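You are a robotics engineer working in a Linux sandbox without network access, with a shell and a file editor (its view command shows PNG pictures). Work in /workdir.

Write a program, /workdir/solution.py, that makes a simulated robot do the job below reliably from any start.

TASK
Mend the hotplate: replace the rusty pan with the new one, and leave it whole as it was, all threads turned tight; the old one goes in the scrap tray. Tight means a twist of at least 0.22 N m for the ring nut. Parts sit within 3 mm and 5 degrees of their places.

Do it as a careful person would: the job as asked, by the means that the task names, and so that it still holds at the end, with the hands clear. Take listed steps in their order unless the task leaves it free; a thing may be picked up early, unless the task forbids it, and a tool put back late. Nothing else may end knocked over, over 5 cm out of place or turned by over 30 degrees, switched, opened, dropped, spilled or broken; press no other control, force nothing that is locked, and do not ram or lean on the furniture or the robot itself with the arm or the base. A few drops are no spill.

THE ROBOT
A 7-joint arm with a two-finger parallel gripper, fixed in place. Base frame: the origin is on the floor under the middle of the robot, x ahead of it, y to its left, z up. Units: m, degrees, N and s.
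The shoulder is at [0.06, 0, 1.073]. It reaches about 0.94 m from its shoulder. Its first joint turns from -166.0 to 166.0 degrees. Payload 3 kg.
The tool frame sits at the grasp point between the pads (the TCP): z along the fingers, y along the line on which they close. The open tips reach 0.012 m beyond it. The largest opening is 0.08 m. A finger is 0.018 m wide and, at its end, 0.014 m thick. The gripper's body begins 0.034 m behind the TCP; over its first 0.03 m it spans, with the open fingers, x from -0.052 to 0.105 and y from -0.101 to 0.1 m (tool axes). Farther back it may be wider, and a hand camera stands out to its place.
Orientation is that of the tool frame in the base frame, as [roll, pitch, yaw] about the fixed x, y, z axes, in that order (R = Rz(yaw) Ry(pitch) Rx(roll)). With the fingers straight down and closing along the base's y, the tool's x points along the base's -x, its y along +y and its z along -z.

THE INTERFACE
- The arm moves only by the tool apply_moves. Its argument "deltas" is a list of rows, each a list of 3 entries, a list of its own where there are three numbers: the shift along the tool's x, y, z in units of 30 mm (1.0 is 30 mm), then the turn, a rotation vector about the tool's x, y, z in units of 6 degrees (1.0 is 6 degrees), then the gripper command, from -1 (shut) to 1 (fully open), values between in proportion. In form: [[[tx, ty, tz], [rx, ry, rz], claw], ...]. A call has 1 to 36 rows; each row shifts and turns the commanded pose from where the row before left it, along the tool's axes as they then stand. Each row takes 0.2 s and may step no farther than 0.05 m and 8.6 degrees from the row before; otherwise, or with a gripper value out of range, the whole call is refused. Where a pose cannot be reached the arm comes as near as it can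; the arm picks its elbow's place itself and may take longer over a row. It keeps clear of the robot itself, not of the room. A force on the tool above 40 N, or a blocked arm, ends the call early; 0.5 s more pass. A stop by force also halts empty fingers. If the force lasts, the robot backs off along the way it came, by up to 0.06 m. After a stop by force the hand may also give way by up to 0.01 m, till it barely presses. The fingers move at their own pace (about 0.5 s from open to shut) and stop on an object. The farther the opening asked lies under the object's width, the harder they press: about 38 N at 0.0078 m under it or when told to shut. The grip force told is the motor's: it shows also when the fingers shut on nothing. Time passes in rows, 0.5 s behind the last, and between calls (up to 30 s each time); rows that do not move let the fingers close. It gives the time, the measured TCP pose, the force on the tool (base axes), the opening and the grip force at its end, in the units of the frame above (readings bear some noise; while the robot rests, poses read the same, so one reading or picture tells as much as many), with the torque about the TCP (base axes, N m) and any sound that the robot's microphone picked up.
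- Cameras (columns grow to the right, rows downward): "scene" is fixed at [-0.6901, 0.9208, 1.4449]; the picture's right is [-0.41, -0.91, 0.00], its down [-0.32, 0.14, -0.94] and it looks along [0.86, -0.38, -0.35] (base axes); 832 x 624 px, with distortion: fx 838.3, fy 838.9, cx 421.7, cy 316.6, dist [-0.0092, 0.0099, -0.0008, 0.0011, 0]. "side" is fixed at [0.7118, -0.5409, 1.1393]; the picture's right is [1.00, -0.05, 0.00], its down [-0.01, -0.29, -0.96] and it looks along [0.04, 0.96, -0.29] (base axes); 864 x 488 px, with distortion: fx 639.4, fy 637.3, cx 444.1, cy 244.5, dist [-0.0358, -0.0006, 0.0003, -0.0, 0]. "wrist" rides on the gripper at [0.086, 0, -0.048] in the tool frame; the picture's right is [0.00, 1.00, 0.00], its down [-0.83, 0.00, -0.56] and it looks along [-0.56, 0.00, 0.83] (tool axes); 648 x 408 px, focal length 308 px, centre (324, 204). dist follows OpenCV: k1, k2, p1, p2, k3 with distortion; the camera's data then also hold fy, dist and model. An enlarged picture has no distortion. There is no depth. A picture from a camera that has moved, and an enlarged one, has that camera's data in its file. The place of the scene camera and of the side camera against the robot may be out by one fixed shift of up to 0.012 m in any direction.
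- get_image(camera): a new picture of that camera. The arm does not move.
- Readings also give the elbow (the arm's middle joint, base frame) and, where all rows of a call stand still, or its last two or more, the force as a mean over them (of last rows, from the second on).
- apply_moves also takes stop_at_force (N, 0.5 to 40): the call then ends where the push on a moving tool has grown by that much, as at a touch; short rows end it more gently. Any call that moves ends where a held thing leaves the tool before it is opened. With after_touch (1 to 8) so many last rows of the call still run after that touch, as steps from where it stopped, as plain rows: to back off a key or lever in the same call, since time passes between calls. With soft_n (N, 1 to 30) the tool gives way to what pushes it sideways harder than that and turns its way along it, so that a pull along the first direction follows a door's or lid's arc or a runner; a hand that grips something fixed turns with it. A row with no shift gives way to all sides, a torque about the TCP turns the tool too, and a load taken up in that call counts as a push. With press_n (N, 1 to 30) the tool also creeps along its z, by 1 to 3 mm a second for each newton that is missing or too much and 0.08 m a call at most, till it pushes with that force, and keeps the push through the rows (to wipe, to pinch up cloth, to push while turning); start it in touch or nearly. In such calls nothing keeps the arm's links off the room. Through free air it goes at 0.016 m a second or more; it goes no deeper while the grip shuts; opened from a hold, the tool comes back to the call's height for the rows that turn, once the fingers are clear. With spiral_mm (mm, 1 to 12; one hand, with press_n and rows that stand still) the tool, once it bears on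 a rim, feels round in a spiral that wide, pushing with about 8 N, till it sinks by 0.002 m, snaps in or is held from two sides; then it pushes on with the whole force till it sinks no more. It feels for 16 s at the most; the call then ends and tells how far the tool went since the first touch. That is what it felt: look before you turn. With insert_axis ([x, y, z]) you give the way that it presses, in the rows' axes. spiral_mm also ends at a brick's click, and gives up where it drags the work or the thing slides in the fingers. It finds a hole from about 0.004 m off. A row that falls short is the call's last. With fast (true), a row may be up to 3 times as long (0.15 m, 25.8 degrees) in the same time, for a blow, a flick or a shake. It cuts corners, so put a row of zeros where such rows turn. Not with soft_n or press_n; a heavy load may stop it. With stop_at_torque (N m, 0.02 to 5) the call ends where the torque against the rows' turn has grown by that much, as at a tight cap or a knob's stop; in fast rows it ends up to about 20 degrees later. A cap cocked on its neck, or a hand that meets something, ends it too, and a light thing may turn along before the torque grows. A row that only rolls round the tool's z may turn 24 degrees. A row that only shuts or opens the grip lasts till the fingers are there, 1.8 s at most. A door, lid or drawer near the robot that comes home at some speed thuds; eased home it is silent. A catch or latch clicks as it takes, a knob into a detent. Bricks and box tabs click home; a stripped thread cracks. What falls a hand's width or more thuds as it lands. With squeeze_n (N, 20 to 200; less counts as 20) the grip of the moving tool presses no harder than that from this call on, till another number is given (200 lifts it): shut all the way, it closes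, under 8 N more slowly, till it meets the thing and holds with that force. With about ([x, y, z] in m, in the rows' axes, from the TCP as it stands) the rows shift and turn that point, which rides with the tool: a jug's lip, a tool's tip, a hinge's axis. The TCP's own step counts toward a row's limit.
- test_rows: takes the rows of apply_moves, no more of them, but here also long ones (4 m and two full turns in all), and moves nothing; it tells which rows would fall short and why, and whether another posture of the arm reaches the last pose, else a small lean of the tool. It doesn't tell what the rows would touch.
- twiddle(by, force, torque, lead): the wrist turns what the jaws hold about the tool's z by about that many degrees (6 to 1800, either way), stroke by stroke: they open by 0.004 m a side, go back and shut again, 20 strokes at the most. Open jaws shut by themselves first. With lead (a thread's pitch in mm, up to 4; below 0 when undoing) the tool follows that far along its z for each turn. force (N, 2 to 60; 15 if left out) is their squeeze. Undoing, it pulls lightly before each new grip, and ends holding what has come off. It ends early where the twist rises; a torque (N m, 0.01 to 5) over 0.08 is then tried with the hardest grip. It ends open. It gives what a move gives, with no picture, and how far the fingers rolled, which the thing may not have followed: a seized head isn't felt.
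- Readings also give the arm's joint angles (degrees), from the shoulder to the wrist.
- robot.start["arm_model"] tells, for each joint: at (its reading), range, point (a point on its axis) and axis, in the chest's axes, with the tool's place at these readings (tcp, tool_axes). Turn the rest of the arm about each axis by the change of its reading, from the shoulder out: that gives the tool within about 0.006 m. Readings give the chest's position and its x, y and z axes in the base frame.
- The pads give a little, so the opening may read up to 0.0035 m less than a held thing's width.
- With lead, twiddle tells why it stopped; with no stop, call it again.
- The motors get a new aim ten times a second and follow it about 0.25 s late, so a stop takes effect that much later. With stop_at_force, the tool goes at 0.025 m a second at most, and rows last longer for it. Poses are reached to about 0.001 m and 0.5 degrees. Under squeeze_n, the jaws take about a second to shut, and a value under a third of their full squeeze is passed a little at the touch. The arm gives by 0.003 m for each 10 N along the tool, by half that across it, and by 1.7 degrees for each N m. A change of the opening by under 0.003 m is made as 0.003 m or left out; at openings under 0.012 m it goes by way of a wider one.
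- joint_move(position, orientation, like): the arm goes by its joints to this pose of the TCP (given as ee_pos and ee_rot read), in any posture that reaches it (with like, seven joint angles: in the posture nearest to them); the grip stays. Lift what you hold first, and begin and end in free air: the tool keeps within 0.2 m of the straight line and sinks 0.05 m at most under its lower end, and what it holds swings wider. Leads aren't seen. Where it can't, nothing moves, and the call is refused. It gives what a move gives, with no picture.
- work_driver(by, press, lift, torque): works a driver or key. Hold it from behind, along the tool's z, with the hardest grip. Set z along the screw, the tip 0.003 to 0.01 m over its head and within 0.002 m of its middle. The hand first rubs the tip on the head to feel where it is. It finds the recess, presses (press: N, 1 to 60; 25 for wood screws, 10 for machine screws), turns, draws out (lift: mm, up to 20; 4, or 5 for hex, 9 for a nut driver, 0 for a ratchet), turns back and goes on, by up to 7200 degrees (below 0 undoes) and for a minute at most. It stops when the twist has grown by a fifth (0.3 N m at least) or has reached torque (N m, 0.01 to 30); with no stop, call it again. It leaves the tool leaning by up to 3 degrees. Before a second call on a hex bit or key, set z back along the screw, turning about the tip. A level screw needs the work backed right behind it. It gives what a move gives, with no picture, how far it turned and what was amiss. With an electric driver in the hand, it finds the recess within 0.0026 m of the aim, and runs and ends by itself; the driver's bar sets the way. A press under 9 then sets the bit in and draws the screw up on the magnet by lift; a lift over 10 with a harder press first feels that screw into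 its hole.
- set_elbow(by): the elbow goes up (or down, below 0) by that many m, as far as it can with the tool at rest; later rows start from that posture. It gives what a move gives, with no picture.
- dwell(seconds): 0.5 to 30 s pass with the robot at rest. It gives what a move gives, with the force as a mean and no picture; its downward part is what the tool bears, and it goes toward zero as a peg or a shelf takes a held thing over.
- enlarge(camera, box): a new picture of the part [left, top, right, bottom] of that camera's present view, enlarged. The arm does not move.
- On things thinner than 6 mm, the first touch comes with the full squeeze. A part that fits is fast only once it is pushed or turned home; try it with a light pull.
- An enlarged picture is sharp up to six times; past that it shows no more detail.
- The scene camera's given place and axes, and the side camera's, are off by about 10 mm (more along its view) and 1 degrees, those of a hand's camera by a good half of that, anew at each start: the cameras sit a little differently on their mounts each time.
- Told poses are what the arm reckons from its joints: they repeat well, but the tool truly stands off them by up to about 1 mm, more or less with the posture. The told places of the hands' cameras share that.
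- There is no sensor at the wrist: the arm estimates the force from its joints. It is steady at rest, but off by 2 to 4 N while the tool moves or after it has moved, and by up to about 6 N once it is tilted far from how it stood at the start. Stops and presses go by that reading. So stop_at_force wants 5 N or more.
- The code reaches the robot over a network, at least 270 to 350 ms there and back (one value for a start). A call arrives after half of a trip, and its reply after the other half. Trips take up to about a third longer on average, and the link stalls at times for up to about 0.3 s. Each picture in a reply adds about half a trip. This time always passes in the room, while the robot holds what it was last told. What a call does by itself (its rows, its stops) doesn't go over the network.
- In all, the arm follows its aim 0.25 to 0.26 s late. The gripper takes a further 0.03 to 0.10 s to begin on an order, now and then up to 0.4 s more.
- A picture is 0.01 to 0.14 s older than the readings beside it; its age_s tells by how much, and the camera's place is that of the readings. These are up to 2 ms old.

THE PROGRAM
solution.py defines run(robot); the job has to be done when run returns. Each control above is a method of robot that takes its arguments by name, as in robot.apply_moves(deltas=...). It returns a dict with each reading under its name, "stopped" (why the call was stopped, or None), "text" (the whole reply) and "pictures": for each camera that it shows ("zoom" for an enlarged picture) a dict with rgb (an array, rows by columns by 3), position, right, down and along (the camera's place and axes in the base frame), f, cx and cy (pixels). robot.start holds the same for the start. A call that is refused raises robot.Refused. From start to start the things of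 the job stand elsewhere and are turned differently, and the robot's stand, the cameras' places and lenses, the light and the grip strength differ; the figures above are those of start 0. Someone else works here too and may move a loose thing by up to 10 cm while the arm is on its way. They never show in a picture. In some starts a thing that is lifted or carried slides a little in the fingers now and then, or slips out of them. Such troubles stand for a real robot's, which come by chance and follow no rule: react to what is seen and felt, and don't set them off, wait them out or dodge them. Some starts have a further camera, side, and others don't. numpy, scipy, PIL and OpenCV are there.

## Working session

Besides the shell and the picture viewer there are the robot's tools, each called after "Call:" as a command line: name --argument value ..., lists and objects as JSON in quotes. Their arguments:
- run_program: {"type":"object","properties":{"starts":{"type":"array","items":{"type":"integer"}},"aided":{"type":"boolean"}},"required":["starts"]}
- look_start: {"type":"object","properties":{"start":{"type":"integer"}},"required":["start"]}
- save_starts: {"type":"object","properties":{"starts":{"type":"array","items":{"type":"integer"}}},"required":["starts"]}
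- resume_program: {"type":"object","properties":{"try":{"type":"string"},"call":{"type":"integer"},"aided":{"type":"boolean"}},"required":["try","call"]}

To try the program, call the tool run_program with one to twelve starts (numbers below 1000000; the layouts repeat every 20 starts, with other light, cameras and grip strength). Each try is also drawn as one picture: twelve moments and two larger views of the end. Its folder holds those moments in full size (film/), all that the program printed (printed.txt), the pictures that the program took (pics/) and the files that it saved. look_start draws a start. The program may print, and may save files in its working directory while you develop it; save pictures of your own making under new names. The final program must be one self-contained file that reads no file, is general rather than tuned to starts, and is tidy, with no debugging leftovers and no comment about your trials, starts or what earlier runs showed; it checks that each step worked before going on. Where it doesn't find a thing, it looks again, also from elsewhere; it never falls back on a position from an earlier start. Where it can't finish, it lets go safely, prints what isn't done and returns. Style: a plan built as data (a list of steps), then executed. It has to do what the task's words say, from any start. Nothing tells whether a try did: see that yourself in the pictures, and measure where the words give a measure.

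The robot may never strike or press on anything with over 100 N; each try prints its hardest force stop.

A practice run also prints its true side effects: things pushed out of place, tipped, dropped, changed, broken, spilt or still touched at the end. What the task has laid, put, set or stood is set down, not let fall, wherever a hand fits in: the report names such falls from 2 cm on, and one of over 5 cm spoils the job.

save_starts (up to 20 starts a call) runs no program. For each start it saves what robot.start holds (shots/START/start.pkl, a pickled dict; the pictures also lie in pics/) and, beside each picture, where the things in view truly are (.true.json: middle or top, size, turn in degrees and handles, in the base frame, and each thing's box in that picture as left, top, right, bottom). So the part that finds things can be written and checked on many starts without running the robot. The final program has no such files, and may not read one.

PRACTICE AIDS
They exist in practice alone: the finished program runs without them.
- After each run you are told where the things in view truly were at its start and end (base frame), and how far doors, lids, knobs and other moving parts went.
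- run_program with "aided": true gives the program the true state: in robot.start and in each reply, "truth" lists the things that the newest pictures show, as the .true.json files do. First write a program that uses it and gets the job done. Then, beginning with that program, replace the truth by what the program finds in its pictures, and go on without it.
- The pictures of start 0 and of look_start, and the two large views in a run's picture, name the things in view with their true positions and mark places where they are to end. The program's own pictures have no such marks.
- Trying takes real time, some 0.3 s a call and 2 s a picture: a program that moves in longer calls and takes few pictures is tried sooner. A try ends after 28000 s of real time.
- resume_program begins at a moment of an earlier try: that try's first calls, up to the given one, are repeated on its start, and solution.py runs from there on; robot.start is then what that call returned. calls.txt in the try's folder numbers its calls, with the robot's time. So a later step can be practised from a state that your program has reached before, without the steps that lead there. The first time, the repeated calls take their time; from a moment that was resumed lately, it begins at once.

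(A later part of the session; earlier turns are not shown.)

```bash
cd /workdir; cut -c1-400 runs/003_start0/printed.txt | head -50
```

```text
[{'name': 'hotplate', 'centre': [0.669, 0.31, 0.793], 'size': [0.21, 0.25, 0.093], 'yaw': -49.0, 'tilt': 0, 'foot_top_z': [0.747, 0.84]}, {'name': 'new pan', 'centre': [0.817, 0.157, 0.756], 'size': [0.124, 0.124, 0.018], 'yaw': -93.0, 'tilt': 0, 'foot_top_z': [0.747, 0.765]}, {'name': 'flame crown', 'centre': [0.67, 0.311, 0.839], 'size': [0.052, 0.052, 0.02], 'yaw': -49.0, 'tilt': 0, 'foot_top_z
go 2.0 [0.6195, 0.2618, 0.9997] [180.0, 0.0, -138.8] F [0.1, 0.6, -0.8] M [-0.09, -0.02, -0.1] gap 0.0799 0.1 None []
zero 3.0 [0.6193, 0.2614, 0.9998] [-179.9, 0.2, -139.0] F [0.0, 1.0, -1.1] M [-0.04, -0.09, -0.09] gap 0.0799 0.0 None []
zero 4.1 [0.6193, 0.2614, 0.9997] [-179.9, 0.2, -139.0] F [0.0, 0.9, -1.1] M [-0.05, -0.09, -0.1] gap 0.0799 0.0 None []
zero 5.2 [0.6193, 0.2614, 0.9997] [-179.9, 0.2, -139.0] F [0.0, 0.9, -1.1] M [-0.03, -0.09, -0.09] gap 0.0799 0.1 None []
go 6.2 [0.6203, 0.261, 0.9996] [179.8, -0.5, -139.0] F [0.9, 0.9, -0.9] M [0.0, 0.04, -0.04] gap 0.0799 0.0 None []
go 7.4 [0.6203, 0.2602, 1.0001] [-179.9, 0.2, -139.0] F [-0.3, 1.3, -2.2] M [-0.14, -0.06, -0.12] gap 0.0799 0.1 None []
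go 8.5 [0.6197, 0.2616, 1.0004] [-179.9, 0.2, -139.0] F [-1.2, -0.3, -1.4] M [0.07, -0.19, -0.06] gap 0.0799 0.0 None []
x .3mm 9.6 [0.6197, 0.2615, 1.0003] [-179.9, 0.2, -139.0] F [-1.2, -0.4, -1.3] M [0.07, -0.19, -0.04] gap 0.0799 0.1 None []
x .3mm 10.6 [0.6192, 0.2605, 1.0005] [-179.9, 0.2, -139.0] F [-0.5, -0.2, -1.2] M [-0.02, -0.18, 0.01] gap 0.0799 0.0 None []
x .3mm 11.7 [0.6192, 0.2606, 1.0004] [-179.9, 0.2, -139.0] F [-0.4, -0.2, -1.3] M [-0.02, -0.18, 0.0] gap 0.0799 0.1 None []
x .3mm 12.7 [0.6192, 0.2606, 1.0004] [-179.9, 0.2, -139.0] F [-0.4, -0.2, -1.3] M [-0.03, -0.17, 0.0] gap 0.0799 0.1 None []
x -.3mm 13.8 [0.6192, 0.2606, 1.0004] [-179.9, 0.2, -139.0] F [-0.4, -0.3, -1.3] M [-0.03, -0.17, 0.0] gap 0.0799 0.0 None []
x -.3mm 14.9 [0.6192, 0.2606, 1.0004] [-179.9, 0.2, -139.0] F [-0.5, -0.2, -1.2] M [-0.03, -0.17, 0.0] gap 0.0799 0.0 None []
x -.3mm 15.9 [0.6192, 0.2606, 1.0004] [-179.9, 0.2, -139.0] F [-0.4, -0.2, -1.2] M [-0.03, -0.17, 0.0] gap 0.0799 0.0 None []
x -.3mm 17.0 [0.6196, 0.2618, 1.0001] [-179.9, 0.2, -139.0] F [0.0, -0.1, -0.8] M [0.0, -0.16, -0.05] gap 0.0799 0.1 None []
ry .3deg 18.1 [0.62, 0.2615, 1.0002] [179.9, -0.3, -139.0] F [0.5, -0.7, -1.1] M [-0.02, -0.04, -0.23] gap 0.0799 0.2 None []
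ry .3deg 19.2 [0.6197, 0.2617, 0.9999] [-179.9, -0.7, -139.0] F [1.2, -1.5, 0.3] M [0.04, 0.05, -0.32] gap 0.0799 0.0 None []
ry .3deg 20.2 [0.6198, 0.2615, 1.0003] [-179.9, -0.7, -139.0] F [1.2, -1.4, 0.2] M [0.03, 0.06, -0.32] gap 0.0799 0.0 None []
go 21.5 [0.6705, 0.3109, 1.0006] [179.9, -0.3, -139.1] F [0.4, -0.6, 0.3] M [0.1, 0.02, -0.31] gap 0.0799 0.1 None []
taken [{'name': 'hotplate', 'centre': [0.669, 0.31, 0.793], 'size': [0.21, 0.25, 0.093], 'yaw': -49.0, 'tilt': 0, 'foot_top_z': [0.747, 0.84]}, {'name': 'new pan', 'centre': [0.817, 0.157, 0.756], 'size': [0.124, 0.124, 0.018], 'yaw': -93.0, 'tilt': 0, 'foot_top_z': [0.747, 0.765]}, {'name': 'flame crown', 'centre': [0.67, 0.311, 0.839], 'size': [0.052, 0.052, 0.02], 'yaw': -49.0, 'tilt': 0, 'foot
go 24.6 [0.6697, 0.3116, 0.9998] [180.0, 0.0, -78.7] F [-0.4, 0.2, -0.1] M [0.06, -0.05, -0.3] gap 0.0799 0.0 None []
go 27.7 [0.6702, 0.3107, 0.9993] [-179.9, 0.0, -19.1] F [-1.0, 0.7, 0.1] M [0.01, -0.28, -0.12] gap 0.0799 0.1 None []
go 33.8 [0.6693, 0.3105, 0.9993] [-179.8, 0.2, 160.7] F [0.5, -0.8, -0.9] M [0.18, 0.11, -0.11] gap 0.0799 0.0 None []
go 36.9 [0.6711, 0.3113, 1.0] [179.9, 0.0, 101.1] F [1.2, -0.8, -0.3] M [0.24, 0.18, -0.19] gap 0.0799 0.1 None []
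go 41.4 [0.59, 0.2298, 1.0994] [179.5, 0.1, -138.9] F [0.4, -1.2, 0.2] M [0.17, 0.06, -0.01] gap 0.0799 0.0 None []
go 43.7 [0.5496, 0.3615, 1.1006] [-179.7, 0.1, -139.2] F [-0.3, -0.5, 1.0] M [0.15, 0.01, -0.24] gap 0.0799 0.0 None []
go 46.5 [0.7209, 0.1911, 1.0999] [179.8, -0.2, -138.8] F [0.4, 0.0, -0.2] M [0.14, -0.21, -0.15] gap 0.0799 0.1 None []
go 49.2 [0.6707, 0.3114, 0.9194] [-180.0, -0.2, -138.9] F [0.7, -0.8, 2.0] M [0.08, -0.14, -0.3] gap 0.0799 0.1 None []
go 53.1 [0.6696, 0.311, 0.9194] [-179.9, -0.2, -48.8] F [0.7, 0.8, -0.2] M [-0.09, -0.08, 0.05] gap 0.0799 0.0 None []
go 58.6 [0.6701, 0.3096, 0.9195] [179.9, -0.3, 91.2] F [0.3, 1.1, 1.0] M [0.1, -0.18, -0.26] gap 0.0799 0.1 None []
go 60.4 [0.6699, 0.31, 0.9192] [179.9, -0.3, 91.2] F [0.7, 1.0, 0.7] M [0.11, -0.11, -0.27] gap 0.0799 0.0 None []
go 62.0 [0.6699, 0.31, 0.9192] [179.9, -0.3, 91.2] F [0.7, 1.0, 0.7] M [0.11, -0.12, -0.27] gap 0.0799 0.1 None []
go 63.7 [0.6699, 0.31, 0.9192] [179.9, -0.3, 91.2] F [0.7, 1.0, 0.7] M [0.11, -0.12, -0.27] gap 0.0799 0.0 None []
go 65.4 [0.6699, 0.31, 0.9192] [179.9, -0.3, 91.2] F [0.8, 1.0, 0.7] M [0.12, -0.12, -0.28] gap 0.0799 0.0 None []
go 67.0 [0.6699, 0.31, 0.9192] [179.9, -0.3, 91.2] F [0.7, 0.9, 0.6] M [0.12, -0.12, -0.28] gap 0.0799 0.1 None []
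grip 68.9 [0.6699, 0.31, 0.9192] [179.9, -0.3, 91.2] F [0.7, 1.0, 0.7] M [0.12, -0.12, -0.27] gap 0.0599 0.0 None []
grip 70.7 [0.6699, 0.31, 0.9192] [179.9, -0.3, 91.2] F [0.7, 0.9, 0.7] M [0.11, -0.12, -0.29] gap 0.04 0.0 None []
grip 72.6 [0.6699, 0.31, 0.9192] [179.9, -0.3, 91.2] F [0.7, 0.9, 0.7] M [0.12, -0.12, -0.27] gap 0.02 0.1 None []
grip 74.4 [0.6699, 0.31, 0.9192] [179.9, -0.3, 91.2] F [0.7, 0.9, 0.7] M [0.11, -0.13, -0.28] gap 0.0 29.0 None []
```

```bash
cd /workdir; cat > tile.py <<'E'
import sys,cv2,numpy as np,os
out=sys.argv[1]; cols=int(sys.argv[2]); w=int(sys.argv[3]); fs=sys.argv[4:]
ims=[]
for f in fs:
    im=cv2.imread(f); h=int(w*408/648)
    sc=min(w/im.shape[1],h/im.shape[0]); im=cv2.resize(im,None,fx=sc,fy=sc,interpolation=cv2.INTER_AREA)
    c=np.zeros((h,w,3),np.uint8); c[:im.shape[0],:im.shape[1]]=im[:h,:w]
    cv2.putText(c,'/'.join(f.split('/')[-2:])[:-4],(4,14),0,0.45,(0,255,0),1); ims.append(c)
while len(ims)%cols: ims.append(np.zeros_like(ims[0]))
cv2.imwrite(out,np.vstack([np.hstack(ims[i:i+cols]) for i in range(0,len(ims),cols)]))
E
python3 tile.py pics/t.png 3 648 runs/003_start0/c0*.png runs/003_start0/c10.png runs/003_start0/g0.png
```

```text
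(no output)
```

View /workdir/pics/t.png

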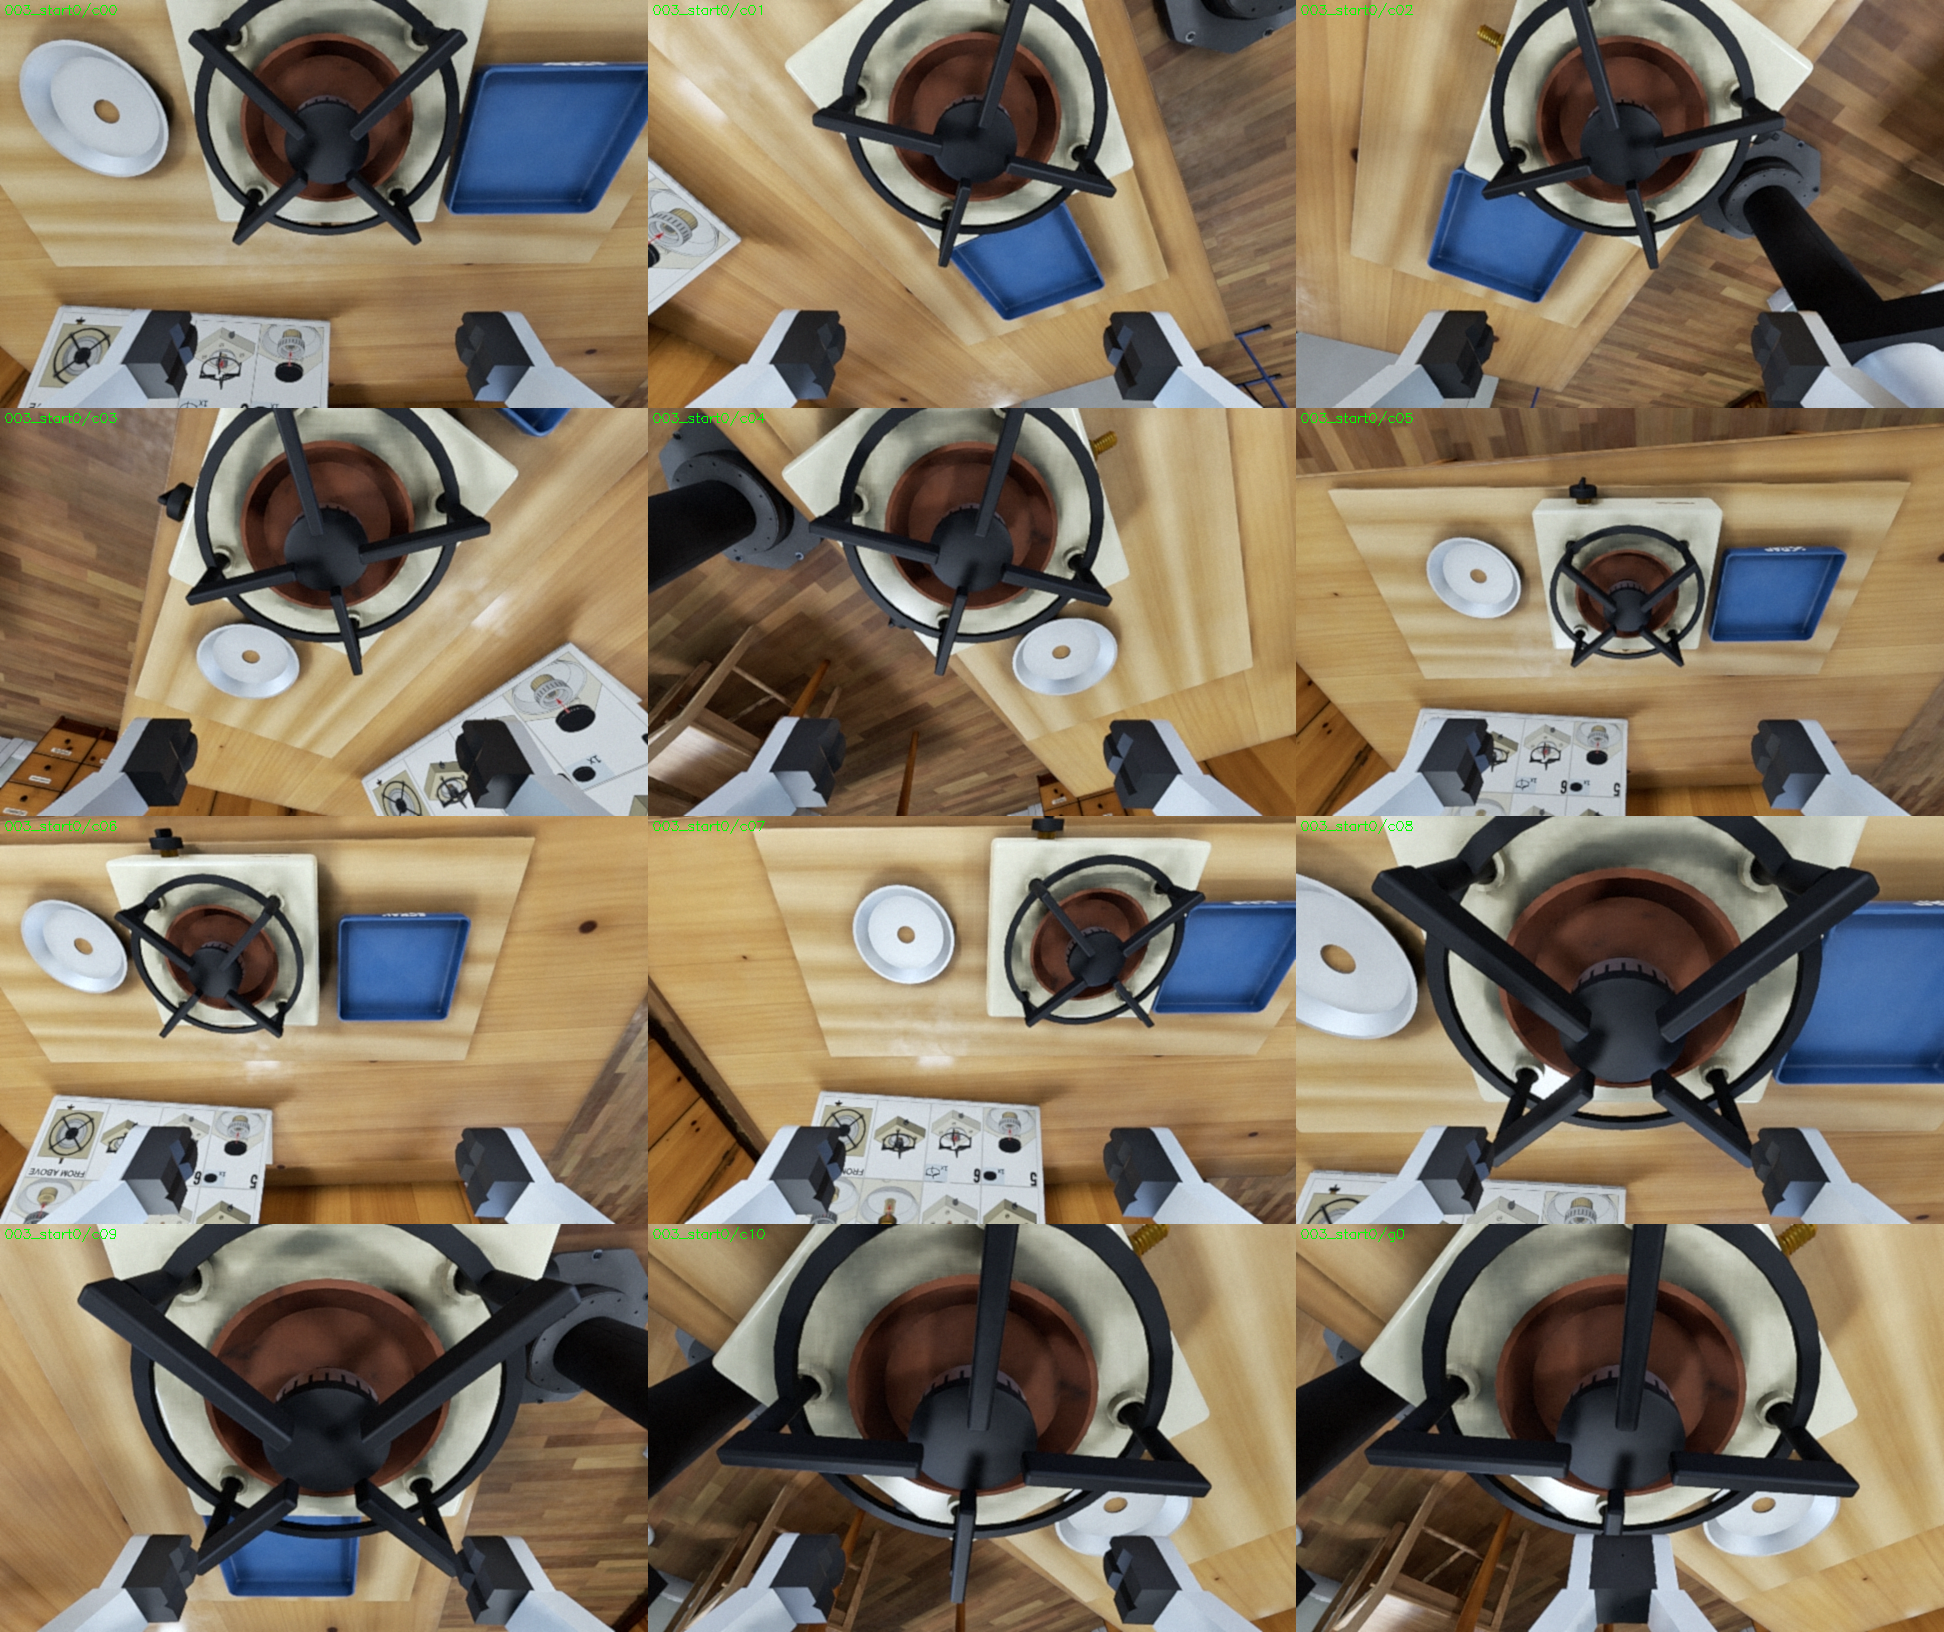

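```bash
cd /workdir; python3 tile.py pics/t.png 2 800 runs/003_start0/f1.png runs/003_start0/f2.png; python3 -c "
import pickle
for n in ['f1','f2','c00']:
    p=pickle.load(open('runs/003_start0/%s.pkl'%n,'rb')); print({k:v for k,v in p.items() if k!='rgb'},p['rgb'].shape)"
```

```text
{'position': array([0.6679, 0.3943, 0.9673]), 'right': array([0.9998, 0.0225, 0.002 ]), 'down': array([ 0.0176, -0.8294,  0.5585]), 'along': array([ 0.0143, -0.5582, -0.8296]), 'f': 848.2, 'cx': 776.1, 'cy': -154.4, 'age_s': 0.045, 'ee_pos': [0.6699, 0.31, 0.9192], 'ee_rot': [179.9, -0.3, 91.2]} (408, 648, 3)
{'position': array([0.6679, 0.3943, 0.9672]), 'right': array([0.9998, 0.0225, 0.002 ]), 'down': array([ 0.0176, -0.8294,  0.5585]), 'along': array([ 0.0142, -0.5582, -0.8296]), 'f': 848.2, 'cx': 324.0, 'cy': -154.4, 'age_s': 0.039, 'ee_pos': [0.6699, 0.31, 0.9192], 'ee_rot': [179.9, -0.3, 91.2]} (408, 648, 3)
{'position': array([0.6058, 0.2531, 1.0475]), 'right': array([-0.6568,  0.7541,  0.0008]), 'down': array([0.6251, 0.5439, 0.5599]), 'along': array([ 0.4217,  0.3682, -0.8286]), 'f': 307.7, 'cx': 324.0, 'cy': 204.0, 'age_s': 0.041, 'ee_pos': [0.6705, 0.3109, 1.0006], 'ee_rot': [179.9, -0.3, -139.1]} (408, 648, 3)
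```

View /workdir/pics/t.png

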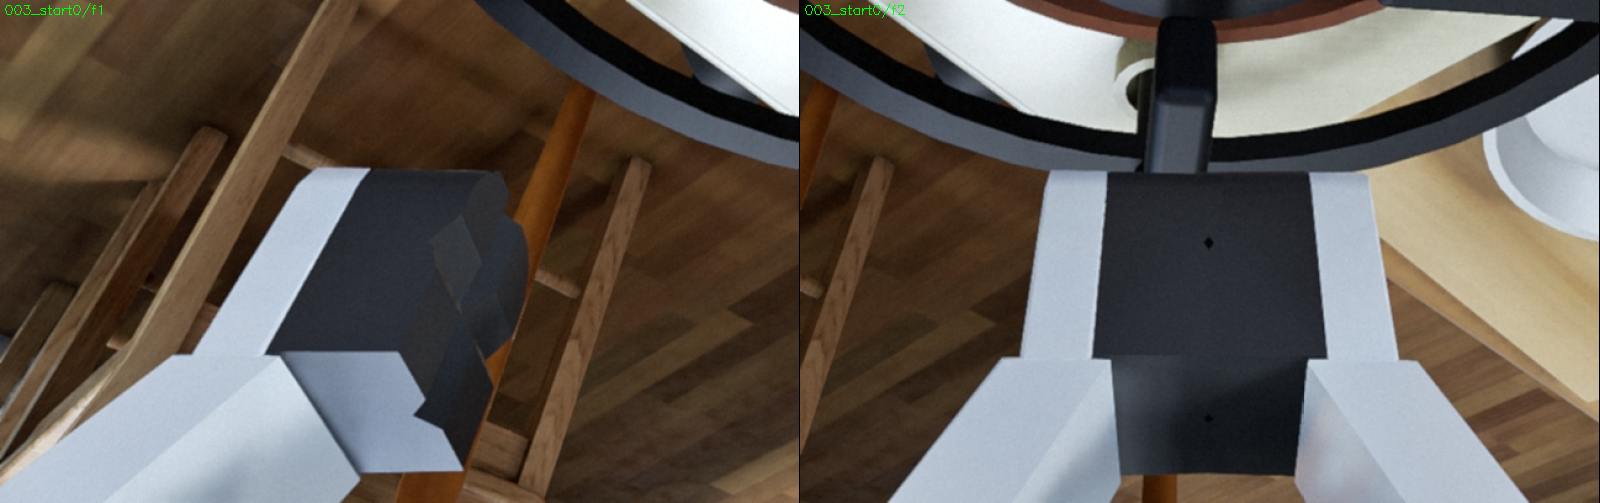

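```bash
cd /workdir; cat > ba0.py <<'E'
import pickle,glob,sys,time,numpy as np,cv2
from scipy.spatial.transform import Rotation as Rot
from scipy.optimize import least_squares
def load(f): return pickle.load(open(f,'rb'))
def axes(p):
    M=np.stack([p['right'],p['down'],p['along']],1); u,_,vt=np.linalg.svd(M); return u@vt
def feats(p):
    g=cv2.cvtColor(p['rgb'],cv2.COLOR_RGB2GRAY)
    g=cv2.createCLAHE(2.0,(4,4)).apply(g)
    m=np.full(g.shape,255,np.uint8); m[290:,:230]=0; m[290:,420:]=0
    k,d=cv2.SIFT_create(3000,contrastThreshold=0.012,enable_precise_upscale=True).detectAndCompute(g,m)
    uv=np.array([q.pt for q in k])
    d=np.sqrt(d/d.sum(1,keepdims=True))
    return np.c_[(uv[:,0]+OFF-p['cx'])/p['f'],(uv[:,1]+OFF-p['cy'])/p['f'],np.ones(len(uv))],d
OFF=0.5
def pose(p,x):
    R=axes(p); return R@Rot.from_rotvec(x[3:6]).as_matrix(),p['position']+R@x[:3]
def resid(x,P,pairs):
    out=[]
    for i,j,a,b in pairs:
        Ri,ci=pose(P[i],x);Rj,cj=pose(P[j],x)
        da=a@Ri.T;db=b@Rj.T;t=cj-ci
        na=np.cross(t,db)@Ri; nb=np.cross(t,da)@Rj
        out.append(np.einsum('ij,ij->i',a,na)/np.sqrt((na[:,:2]**2).sum(1)+(nb[:,:2]**2).sum(1))*308)
    return np.concatenate(out)
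def calib(P):
    F=[feats(p) for p in P]; pairs=[]
    bf=cv2.BFMatcher()
    for i in range(len(P)):
        for j in range(i):
            if np.linalg.norm(P[i]['position']-P[j]['position'])<0.03: continue
            m=[a for a,b in bf.knnMatch(F[i][1],F[j][1],k=2) if a.distance<0.8*b.distance]
            if len(m)<5: continue
            a=F[i][0][[q.queryIdx for q in m]];b=F[j][0][[q.trainIdx for q in m]]
            ok=abs(resid(np.zeros(6),P,[(i,j,a,b)]))<12
            if ok.sum()>4: pairs.append((i,j,a[ok],b[ok]))
    x=np.zeros(6)
    for sc in [3,1,0.4]:
        r=least_squares(resid,x,args=(P,pairs),loss='cauchy',f_scale=sc,x_scale=0.01); x=r.x
    e=resid(x,P,pairs); ok=abs(e)<1
    J=r.jac[ok]; sd=np.sqrt(np.diag(np.linalg.inv(J.T@J)))*e[ok].std()
    print(len(e),ok.sum(),np.median(abs(e)).round(2),'mm',(x[:3]*1e3).round(2),'deg',np.degrees(x[3:]).round(3),'sd',(sd[:3]*1e3).round(2),np.degrees(sd[3:]).round(3))
    return x
if __name__=='__main__':
    P=[load('runs/003_start0/c%02d.pkl'%k) for k in range(11)]+[load('runs/002_start0/w2.pkl')]
    t=time.time()
    for OFF in [0.5,0]:
        calib(P);print(time.time()-t)
        calib(P[:8]);calib(P[::2]);calib(P[1::2])
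E
python3 ba0.py
```

```text
1866 1003 0.85 mm [-0.44  1.26  5.37] deg [ 0.206 -0.215 -0.116] sd [0.1  0.21 0.41] [0.024 0.021 0.028]
3.9728007316589355
1106 667 0.62 mm [-0.98 -5.44 14.38] deg [ 0.18  -0.203 -0.08 ] sd [ 0.16 12.2  18.03] [0.026 0.031 0.041]
337 165 1.05 mm [-0.99 -7.57 30.05] deg [ 0.676  0.071 -0.665] sd [ 0.26 25.12 37.64] [0.146 0.092 0.139]
473 271 0.71 mm [-0.78  1.38  5.28] deg [ 0.167 -0.217 -0.089] sd [0.22 0.28 0.51] [0.039 0.042 0.046]
1865 994 0.85 mm [-0.36  1.35  5.45] deg [ 0.13  -0.15  -0.122] sd [0.1 0.2 0.4] [0.024 0.021 0.028]
11.97339391708374
1104 664 0.63 mm [ -0.81 -14.44  27.96] deg [ 0.11  -0.161 -0.061] sd [ 0.13 12.1  17.91] [0.03  0.031 0.041]
340 161 1.14 mm [ -0.45  35.31 -43.43] deg [ 0.22  -0.061 -0.384] sd [ 0.28 22.16 33.37] [0.097 0.08  0.111]
473 272 0.74 mm [-0.63  1.35  5.17] deg [ 0.074 -0.169 -0.091] sd [0.23 0.29 0.54] [0.042 0.044 0.047]
```

```bash
cd /workdir; cat > lib0.py <<'E'
import numpy as np, cv2, json, pickle
from scipy.spatial.transform import Rotation as Rot
R0=np.diag([-1.,1,-1])
def ori(psi,lean=(0,0,0)):
    return Rot.from_euler('z',psi,degrees=True).as_matrix()@R0@Rot.from_rotvec(np.radians(lean)).as_matrix()
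def unit(a): return np.array([np.cos(np.radians(a)),np.sin(np.radians(a)),0])
Z=np.array([0,0,1.])
class A:
    def __init__(s,robot):
        s.r=robot; s.last=robot.start; s.sync(); s.claw=1.0 if s.last['finger_force']<5 and s.last['finger_gap']>0.075 else (-1.0 if s.last['finger_force']>5 else s.last['finger_gap']/0.04-1); s.n=0
    def meas(s):
        return np.array(s.last['ee_pos']),Rot.from_euler('xyz',s.last['ee_rot'],degrees=True).as_matrix()
    def sync(s):
        s.p,s.R=s.meas()
        q=s.last['joint angles']; g=q[0]+q[2]-q[6]
        psi=np.degrees(np.arctan2(-s.R[1,0]-s.R[0,1],-s.R[0,0]+s.R[1,1]))
        s.psi=psi+360*np.round((g-psi)/360)
        s.lean=np.degrees(Rot.from_matrix(ori(s.psi).T@s.R).as_rotvec())
    def go(s,p,psi=None,lean=None,step=0.04,rs=8,hold=0,**k):
        p=np.array(p,float)
        psi=s.psi if psi is None else psi
        lean=s.lean if lean is None else np.array(lean,float)
        n=int(max(1,np.ceil(np.linalg.norm(p-s.p)/step),np.ceil((abs(psi-s.psi)+np.linalg.norm(lean-s.lean))/rs)))
        rows=[];Rc=s.R
        for i in range(1,n+1):
            Rn=ori(s.psi+(psi-s.psi)*i/n,s.lean+(lean-s.lean)*i/n)
            rows.append([list(Rc.T@(p-s.p)/n/0.03),list(np.degrees(Rot.from_matrix(Rc.T@Rn).as_rotvec())/6),s.claw]); Rc=Rn
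        rows+=[[[0,0,0],[0,0,0],s.claw]]*hold
        for i in range(0,len(rows),36):
            s.last=s.r.apply_moves(deltas=rows[i:i+36],**k)
            if s.last['stopped']: break
        s.p,s.R,s.psi,s.lean=p,Rc,psi,lean
        if s.last['stopped'] or np.linalg.norm(s.meas()[0]-p)>0.004: s.sync()
        s.show('go'); return s.last
    def show(s,t):
        l=s.last; print(t,l['time_s'],l['ee_pos'],l['ee_rot'],'F',l['ft_force'],'M',l['moment'],'gap',l['finger_gap'],l['finger_force'],l['stopped'])
        for ln in l['text'].split('\n'):
            if ln.split(':')[0] not in ('time_s','ee_pos','ee_rot','ft_force','moment','finger_gap','finger_force','joint angles','elbow','chest position','chest axes',"joints allow a turn about the tool's z of"): print('     |',ln)
    def grip(s,gap,**k):
        s.claw=gap/0.04-1; s.last=s.r.apply_moves(deltas=[[[0,0,0],[0,0,0],s.claw]],**k); s.show('grip'); return s.last
    def save(s,name,r,cam):
        p=r['pictures'][cam]
        cv2.imwrite(name+'.png',p['rgb'][:,:,::-1]); d=dict(p); d['ee_pos']=s.last['ee_pos']; d['ee_rot']=s.last['ee_rot']; d['gap']=s.last['finger_gap']; d['truth']=r.get('truth'); pickle.dump(d,open(name+'.pkl','wb'))
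    def zoom(s,name,cam,box):
        r=s.r.enlarge(camera=cam,box=[int(b) for b in box]); s.save(name,r,'zoom'); return r
    def pic(s,name,cam='wrist',who=None):
        r=s.r.get_image(camera=cam); s.save(name,r,cam)
        for t in r.get('truth') or []:
            if t['name']==who: print('   truth',t)
        return r
    def side(s,name,pt,size=0.15,cam='side'):
        p=s.r.start['pictures'].get(cam) or s.r.get_image(camera=cam)['pictures'][cam]
        d=np.array(pt)-p['position']; z=d@p['along']; u=p['cx']+p['f']*(d@p['right'])/z; v=p['cy']+p['f']*(d@p['down'])/z; h=p['f']*size/2/z
        H,W=p['rgb'].shape[:2]
        return s.zoom(name,cam,[max(0,u-h),max(0,v-h*.5),min(W,u+h),min(H,v+h*.5)])
E
cat lib0.py > solution.py; cat >> solution.py <<'E'
def run(robot):
    a=A(robot)
    c=np.array([0.67,0.311,0.0]); hy=-49
    B=lambda x,y: np.array([0.716,0.34,0])+x*unit(-48)+y*unit(42)
    psi=hy+45
    g=c-0.036*unit(psi)
    a.claw=-0.2
    a.go(g+0.93*Z,psi,(0,0,0)); a.pic('a0')
    a.go(g+0.8725*Z,stop_at_force=10); a.pic('a1')
    a.grip(0); a.pic('a2')
    a.go(g+0.95*Z,step=0.015,hold=3); a.pic('a3',who='pot grate'); a.side('a3s',c+0.88*Z,0.3)
    t=B(-0.48,0.03)-0.036*unit(psi)
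    a.go(t+0.95*Z); a.pic('a4',who='pot grate')
    a.go(t+0.815*Z)
    a.go(t+0.79*Z,step=0.003,stop_at_force=6); a.pic('a5',who='pot grate')
    a.grip(0.032); a.go(t+0.92*Z); a.pic('a6',who='pot grate')
    a.claw=1
    psi=hy+90
    for name,zg,foot,spot in [('burner cap',0.8615,0.842,B(-0.325,-0.125)),('flame crown',0.843,0.829,B(-0.235,-0.125))]:
        n=name[0]
        a.go(c+0.92*Z,psi); a.pic(n+'0'); a.zoom(n+'0z','wrist',[224,130,424,280]); a.side(n+'0s',c+0.84*Z)
        a.claw=0.75
        a.go(c+zg*Z,stop_at_force=10); a.grip(0); a.pic(n+'1')
        a.go(c+0.90*Z,step=0.015,hold=3); a.pic(n+'2',who=name); a.side(n+'2s',c+0.86*Z)
        a.go(spot+0.90*Z); a.go(spot+(0.757+zg-foot)*Z)
        a.go(spot+(0.74+zg-foot)*Z,step=0.003,stop_at_force=6); a.grip(0.07); a.go(spot+0.84*Z); a.pic(n+'3',who=name); a.zoom(n+'3z','wrist',[224,130,424,280]); a.go(spot+0.92*Z)
    a.go(c+0.90*Z,psi); a.pic('n0'); a.zoom('n0z','wrist',[224,130,424,280]); a.side('n0s',c+0.83*Z,0.1)
E
```

```text
(no output)
```

Call:
run_program --starts '[0]' --aided true

```text
start 0: the program ran to its end; ended at 80 s after 57 calls; force stops 0; side effects: none; picture: runs/004_start0/film.png
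truly, at the start (base frame, m): hotplate middle [0.669, 0.31, 0.793], turned -49.0 degrees; new pan middle [0.817, 0.157, 0.756], turned -93.0 degrees; flame crown middle [0.67, 0.311, 0.839], turned -49.0 degrees; burner cap middle [0.67, 0.311, 0.85], turned -49.0 degrees; pot grate middle [0.67, 0.311, 0.844], turned -49.0 degrees; ring nut middle [0.67, 0.311, 0.821], turned -49.0 degrees; rusty pan middle [0.67, 0.311, 0.819], turned -49.0 degrees; scrap tray top [0.562, 0.497, 0.751], turned -48.0 degrees
truly, at the end (base frame, m): hotplate middle [0.669, 0.31, 0.793], turned -49.0 degrees; new pan middle [0.817, 0.157, 0.756], turned -93.0 degrees; flame crown middle [0.467, 0.431, 0.757], turned -49.0 degrees; burner cap middle [0.408, 0.498, 0.755], turned -49.0 degrees; pot grate middle [0.417, 0.717, 0.769], turned -49.0 degrees; ring nut middle [0.67, 0.311, 0.821], turned -49.0 degrees; rusty pan middle [0.67, 0.311, 0.819], turned -49.0 degrees; scrap tray top [0.562, 0.497, 0.751], turned -48.0 degrees; maple pastry board middle [0.716, 0.34, 0.741], turned -48.0 degrees; scrap tray middle [0.562, 0.497, 0.759], turned -48.0 degrees; green cutting board middle [0.774, 0.406, 0.59], turned -45.0 degrees
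 0.7646] [179.9, 0.0, -139.0] F [0.3, -0.5, 0.5] M [0.1, 0.11, 0.1] gap 0.0707 0.1 None
     | mean force: [0.17, -0.53, 0.48]
go 47.6 [0.4045, 0.4977, 0.84] [180.0, 0.1, -139.0] F [0.4, -1.1, -1.4] M [0.19, 0.09, -0.18] gap 0.0707 0.1 None
   truth {'name': 'burner cap', 'centre': [0.408, 0.498, 0.755], 'size': [0.055, 0.055, 0.016], 'yaw': -49.0, 'tilt': 0, 'foot_top_z': [0.747, 0.763]}
go 50.2 [0.4046, 0.4976, 0.92] [179.9, 0.0, -139.0] F [-0.5, -0.3, -1.1] M [0.12, 0.03, -0.14] gap 0.0707 0.2 None
go 52.9 [0.6676, 0.311, 0.9206] [179.8, -0.1, -138.9] F [0.4, 0.0, 0.1] M [0.04, -0.02, -0.14] gap 0.0707 0.0 None
go 58.6 [0.6686, 0.3101, 0.844] [179.9, 0.0, -139.0] F [-0.1, 0.4, 1.0] M [0.18, -0.28, -0.16] gap 0.0707 0.0 None
grip 60.5 [0.6687, 0.3101, 0.8433] [179.9, 0.0, -139.0] F [1.3, 0.7, 1.0] M [0.2, -0.06, -0.2] gap 0.0518 38.2 None
     | mean force: [0.98, 0.6, 1.04]
go 63.3 [0.6683, 0.3105, 0.9004] [179.9, 0.0, -139.0] F [-0.1, -0.9, -1.5] M [0.33, 0.04, -0.3] gap 0.0518 38.4 None
     | mean force: [-0.13, -0.97, -1.4]
   truth {'name': 'flame crown', 'centre': [0.67, 0.311, 0.896], 'size': [0.052, 0.052, 0.02], 'yaw': -49.0, 'tilt': 0, 'foot_top_z': [0.886, 0.906]}
go 66.5 [0.4642, 0.4302, 0.8999] [180.0, 0.0, -139.0] F [1.2, -0.7, -1.9] M [0.14, -0.02, -0.18] gap 0.0518 38.5 None
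go 68.2 [0.4652, 0.4308, 0.7717] [179.9, 0.1, -139.0] F [-0.1, 0.2, -0.5] M [0.15, -0.03, -0.04] gap 0.0518 37.6 None
go 70.2 [0.465, 0.4303, 0.7614] [179.9, 0.0, -139.0] F [-0.5, 0.3, 1.4] M [0.07, 0.03, -0.09] gap 0.0518 38.6 stopped in row 6: the force on the tool changed by as much as was asked; the commanded pose now lies on the row's line, as far along as the tool got
     | stopped in row 6: the force on the tool changed by as much as was asked; the commanded pose now lies on the row's line, as far along as the tool got
grip 71.5 [0.465, 0.4303, 0.7614] [179.9, 0.0, -139.0] F [-0.3, 0.6, 0.5] M [0.06, 0.02, -0.08] gap 0.0699 0.1 None
     | mean force: [-0.21, 0.65, 0.55]
go 72.8 [0.4655, 0.4307, 0.8404] [179.9, 0.1, -139.0] F [-0.6, -1.1, -0.7] M [0.32, 0.08, -0.08] gap 0.0699 0.1 None
   truth {'name': 'flame crown', 'centre': [0.467, 0.431, 0.757], 'size': [0.052, 0.052, 0.02], 'yaw': -49.0, 'tilt': 0, 'foot_top_z': [0.747, 0.767]}
go 75.3 [0.4657, 0.4305, 0.9202] [179.9, 0.0, -139.0] F [0.9, -0.7, -0.5] M [0.24, 0.05, -0.24] gap 0.0699 0.0 None
go 78.2 [0.6691, 0.312, 0.9001] [179.9, 0.0, -139.0] F [0.1, -0.8, -0.8] M [0.13, 0.03, 0.0] gap 0.0699 0.1 None
```

```bash
cd /workdir; R=runs/004_start0; cut -c1-200 $R/printed.txt | head -32; python3 tile.py pics/t.png 3 648 $R/{a1,a3,a3s,a6,b0z,b2,b2s,f0z,f2s,f2,n0z,n0s}.png
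```

```text
go 2.4 [0.6338, 0.3139, 0.9295] [179.9, -0.1, 176.3] F [0.0, -1.4, 0.2] M [0.19, -0.01, -0.38] gap 0.0318 0.1 None
go 6.1 [0.6337, 0.3137, 0.8724] [179.9, -0.1, 175.8] F [0.4, -0.1, 0.0] M [0.09, 0.0, 0.05] gap 0.0318 0.0 None
grip 8.0 [0.6336, 0.3137, 0.8725] [-180.0, -0.1, 175.9] F [1.0, 0.6, 0.1] M [0.02, 0.11, 0.0] gap 0.0078 38.3 None
     | mean force: [0.21, -0.15, 0.48]
go 11.2 [0.6339, 0.3139, 0.9497] [-179.9, -0.1, 175.8] F [1.2, -0.2, -4.6] M [0.04, 0.18, -0.03] gap 0.0078 38.3 None
     | mean force: [0.62, -0.08, -4.59]
   truth {'name': 'pot grate', 'centre': [0.67, 0.311, 0.921], 'size': [0.18, 0.18, 0.068], 'yaw': -49.0, 'tilt': 0, 'foot_top_z': [0.887, 0.955]}
go 15.6 [0.3812, 0.72, 0.9498] [-179.8, 0.1, 176.0] F [0.7, 0.4, -4.5] M [0.18, 0.16, -0.06] gap 0.0078 37.4 None
   truth {'name': 'pot grate', 'centre': [0.417, 0.717, 0.921], 'size': [0.18, 0.18, 0.068], 'yaw': -49.0, 'tilt': 0, 'foot_top_z': [0.887, 0.955]}
go 17.9 [0.3807, 0.7197, 0.8157] [-180.0, 0.1, 176.1] F [-1.0, 0.1, -3.1] M [0.1, 0.13, -0.22] gap 0.0078 38.1 None
go 20.4 [0.3805, 0.7199, 0.7975] [-179.9, 0.2, 176.1] F [0.1, 0.7, -2.7] M [0.02, -0.13, 0.02] gap 0.0078 37.7 stopped in row 8: the force on the tool changed by as much as was asked; the commanded po
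     | stopped in row 8: the force on the tool changed by as much as was asked; the commanded pose now lies on the row's line, as far along as the tool got
   truth {'name': 'pot grate', 'centre': [0.417, 0.717, 0.769], 'size': [0.18, 0.18, 0.068], 'yaw': -49.0, 'tilt': 0, 'foot_top_z': [0.735, 0.803]}
grip 22.2 [0.3806, 0.72, 0.7976] [-179.9, 0.2, 176.0] F [1.1, -0.8, 0.5] M [0.12, 0.06, -0.09] gap 0.0318 0.0 None
     | mean force: [0.78, -0.52, -0.03]
go 23.9 [0.3819, 0.7187, 0.9191] [-179.9, 0.2, 176.0] F [0.5, -0.3, -0.8] M [0.03, 0.0, -0.12] gap 0.0318 0.1 None
   truth {'name': 'pot grate', 'centre': [0.417, 0.717, 0.769], 'size': [0.18, 0.18, 0.068], 'yaw': -49.0, 'tilt': 0, 'foot_top_z': [0.735, 0.803]}
go 27.9 [0.6701, 0.3102, 0.9189] [179.8, 0.0, -138.8] F [-0.6, 1.1, 1.5] M [0.19, -0.08, 0.05] gap 0.0799 0.0 None
go 32.8 [0.6694, 0.3105, 0.8599] [180.0, 0.0, -139.0] F [-0.9, 1.3, 1.3] M [-0.19, -0.24, -0.09] gap 0.0699 0.0 None
grip 34.5 [0.6698, 0.3104, 0.8599] [179.9, 0.0, -139.0] F [0.6, -0.3, -0.1] M [-0.07, 0.01, -0.09] gap 0.0544 38.2 None
     | mean force: [0.12, 0.29, 0.43]
go 37.1 [0.6696, 0.3102, 0.8986] [179.9, 0.0, -139.0] F [-2.0, -0.3, -1.5] M [-0.05, -0.09, -0.14] gap 0.0544 38.2 None
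     | mean force: [-1.89, -0.44, -1.5]
   truth {'name': 'burner cap', 'centre': [0.671, 0.31, 0.889], 'size': [0.055, 0.055, 0.016], 'yaw': -49.0, 'tilt': 0, 'foot_top_z': [0.881, 0.897]}
go 41.0 [0.4067, 0.4972, 0.8996] [180.0, 0.0, -139.0] F [0.0, -0.9, -2.0] M [0.26, 0.05, -0.12] gap 0.0544 37.9 None
go 42.9 [0.4059, 0.4976, 0.7756] [179.9, 0.0, -139.0] F [0.0, 0.5, -0.3] M [0.14, -0.01, -0.23] gap 0.0544 37.8 None
go 45.1 [0.4064, 0.4977, 0.7646] [179.9, 0.0, -139.0] F [0.0, -0.8, 0.9] M [0.08, 0.12, 0.1] gap 0.0544 38.2 stopped in row 6: the force on the tool changed by as much as was asked; the commanded pose
     | stopped in row 6: the force on the tool changed by as much as was asked; the commanded pose now lies on the row's line, as far along as the tool got
grip 46.3 [0.4064, 0.4977, 0.7646] [179.9, 0.0, -139.0] F [0.3, -0.5, 0.5] M [0.1, 0.11, 0.1] gap 0.0707 0.1 None
     | mean force: [0.17, -0.53, 0.48]
go 47.6 [0.4045, 0.4977, 0.84] [180.0, 0.1, -139.0] F [0.4, -1.1, -1.4] M [0.19, 0.09, -0.18] gap 0.0707 0.1 None
   truth {'name': 'burner cap', 'centre': [0.408, 0.498, 0.755], 'size': [0.055, 0.055, 0.016], 'yaw': -49.0, 'tilt': 0, 'foot_top_z': [0.747, 0.763]}
```

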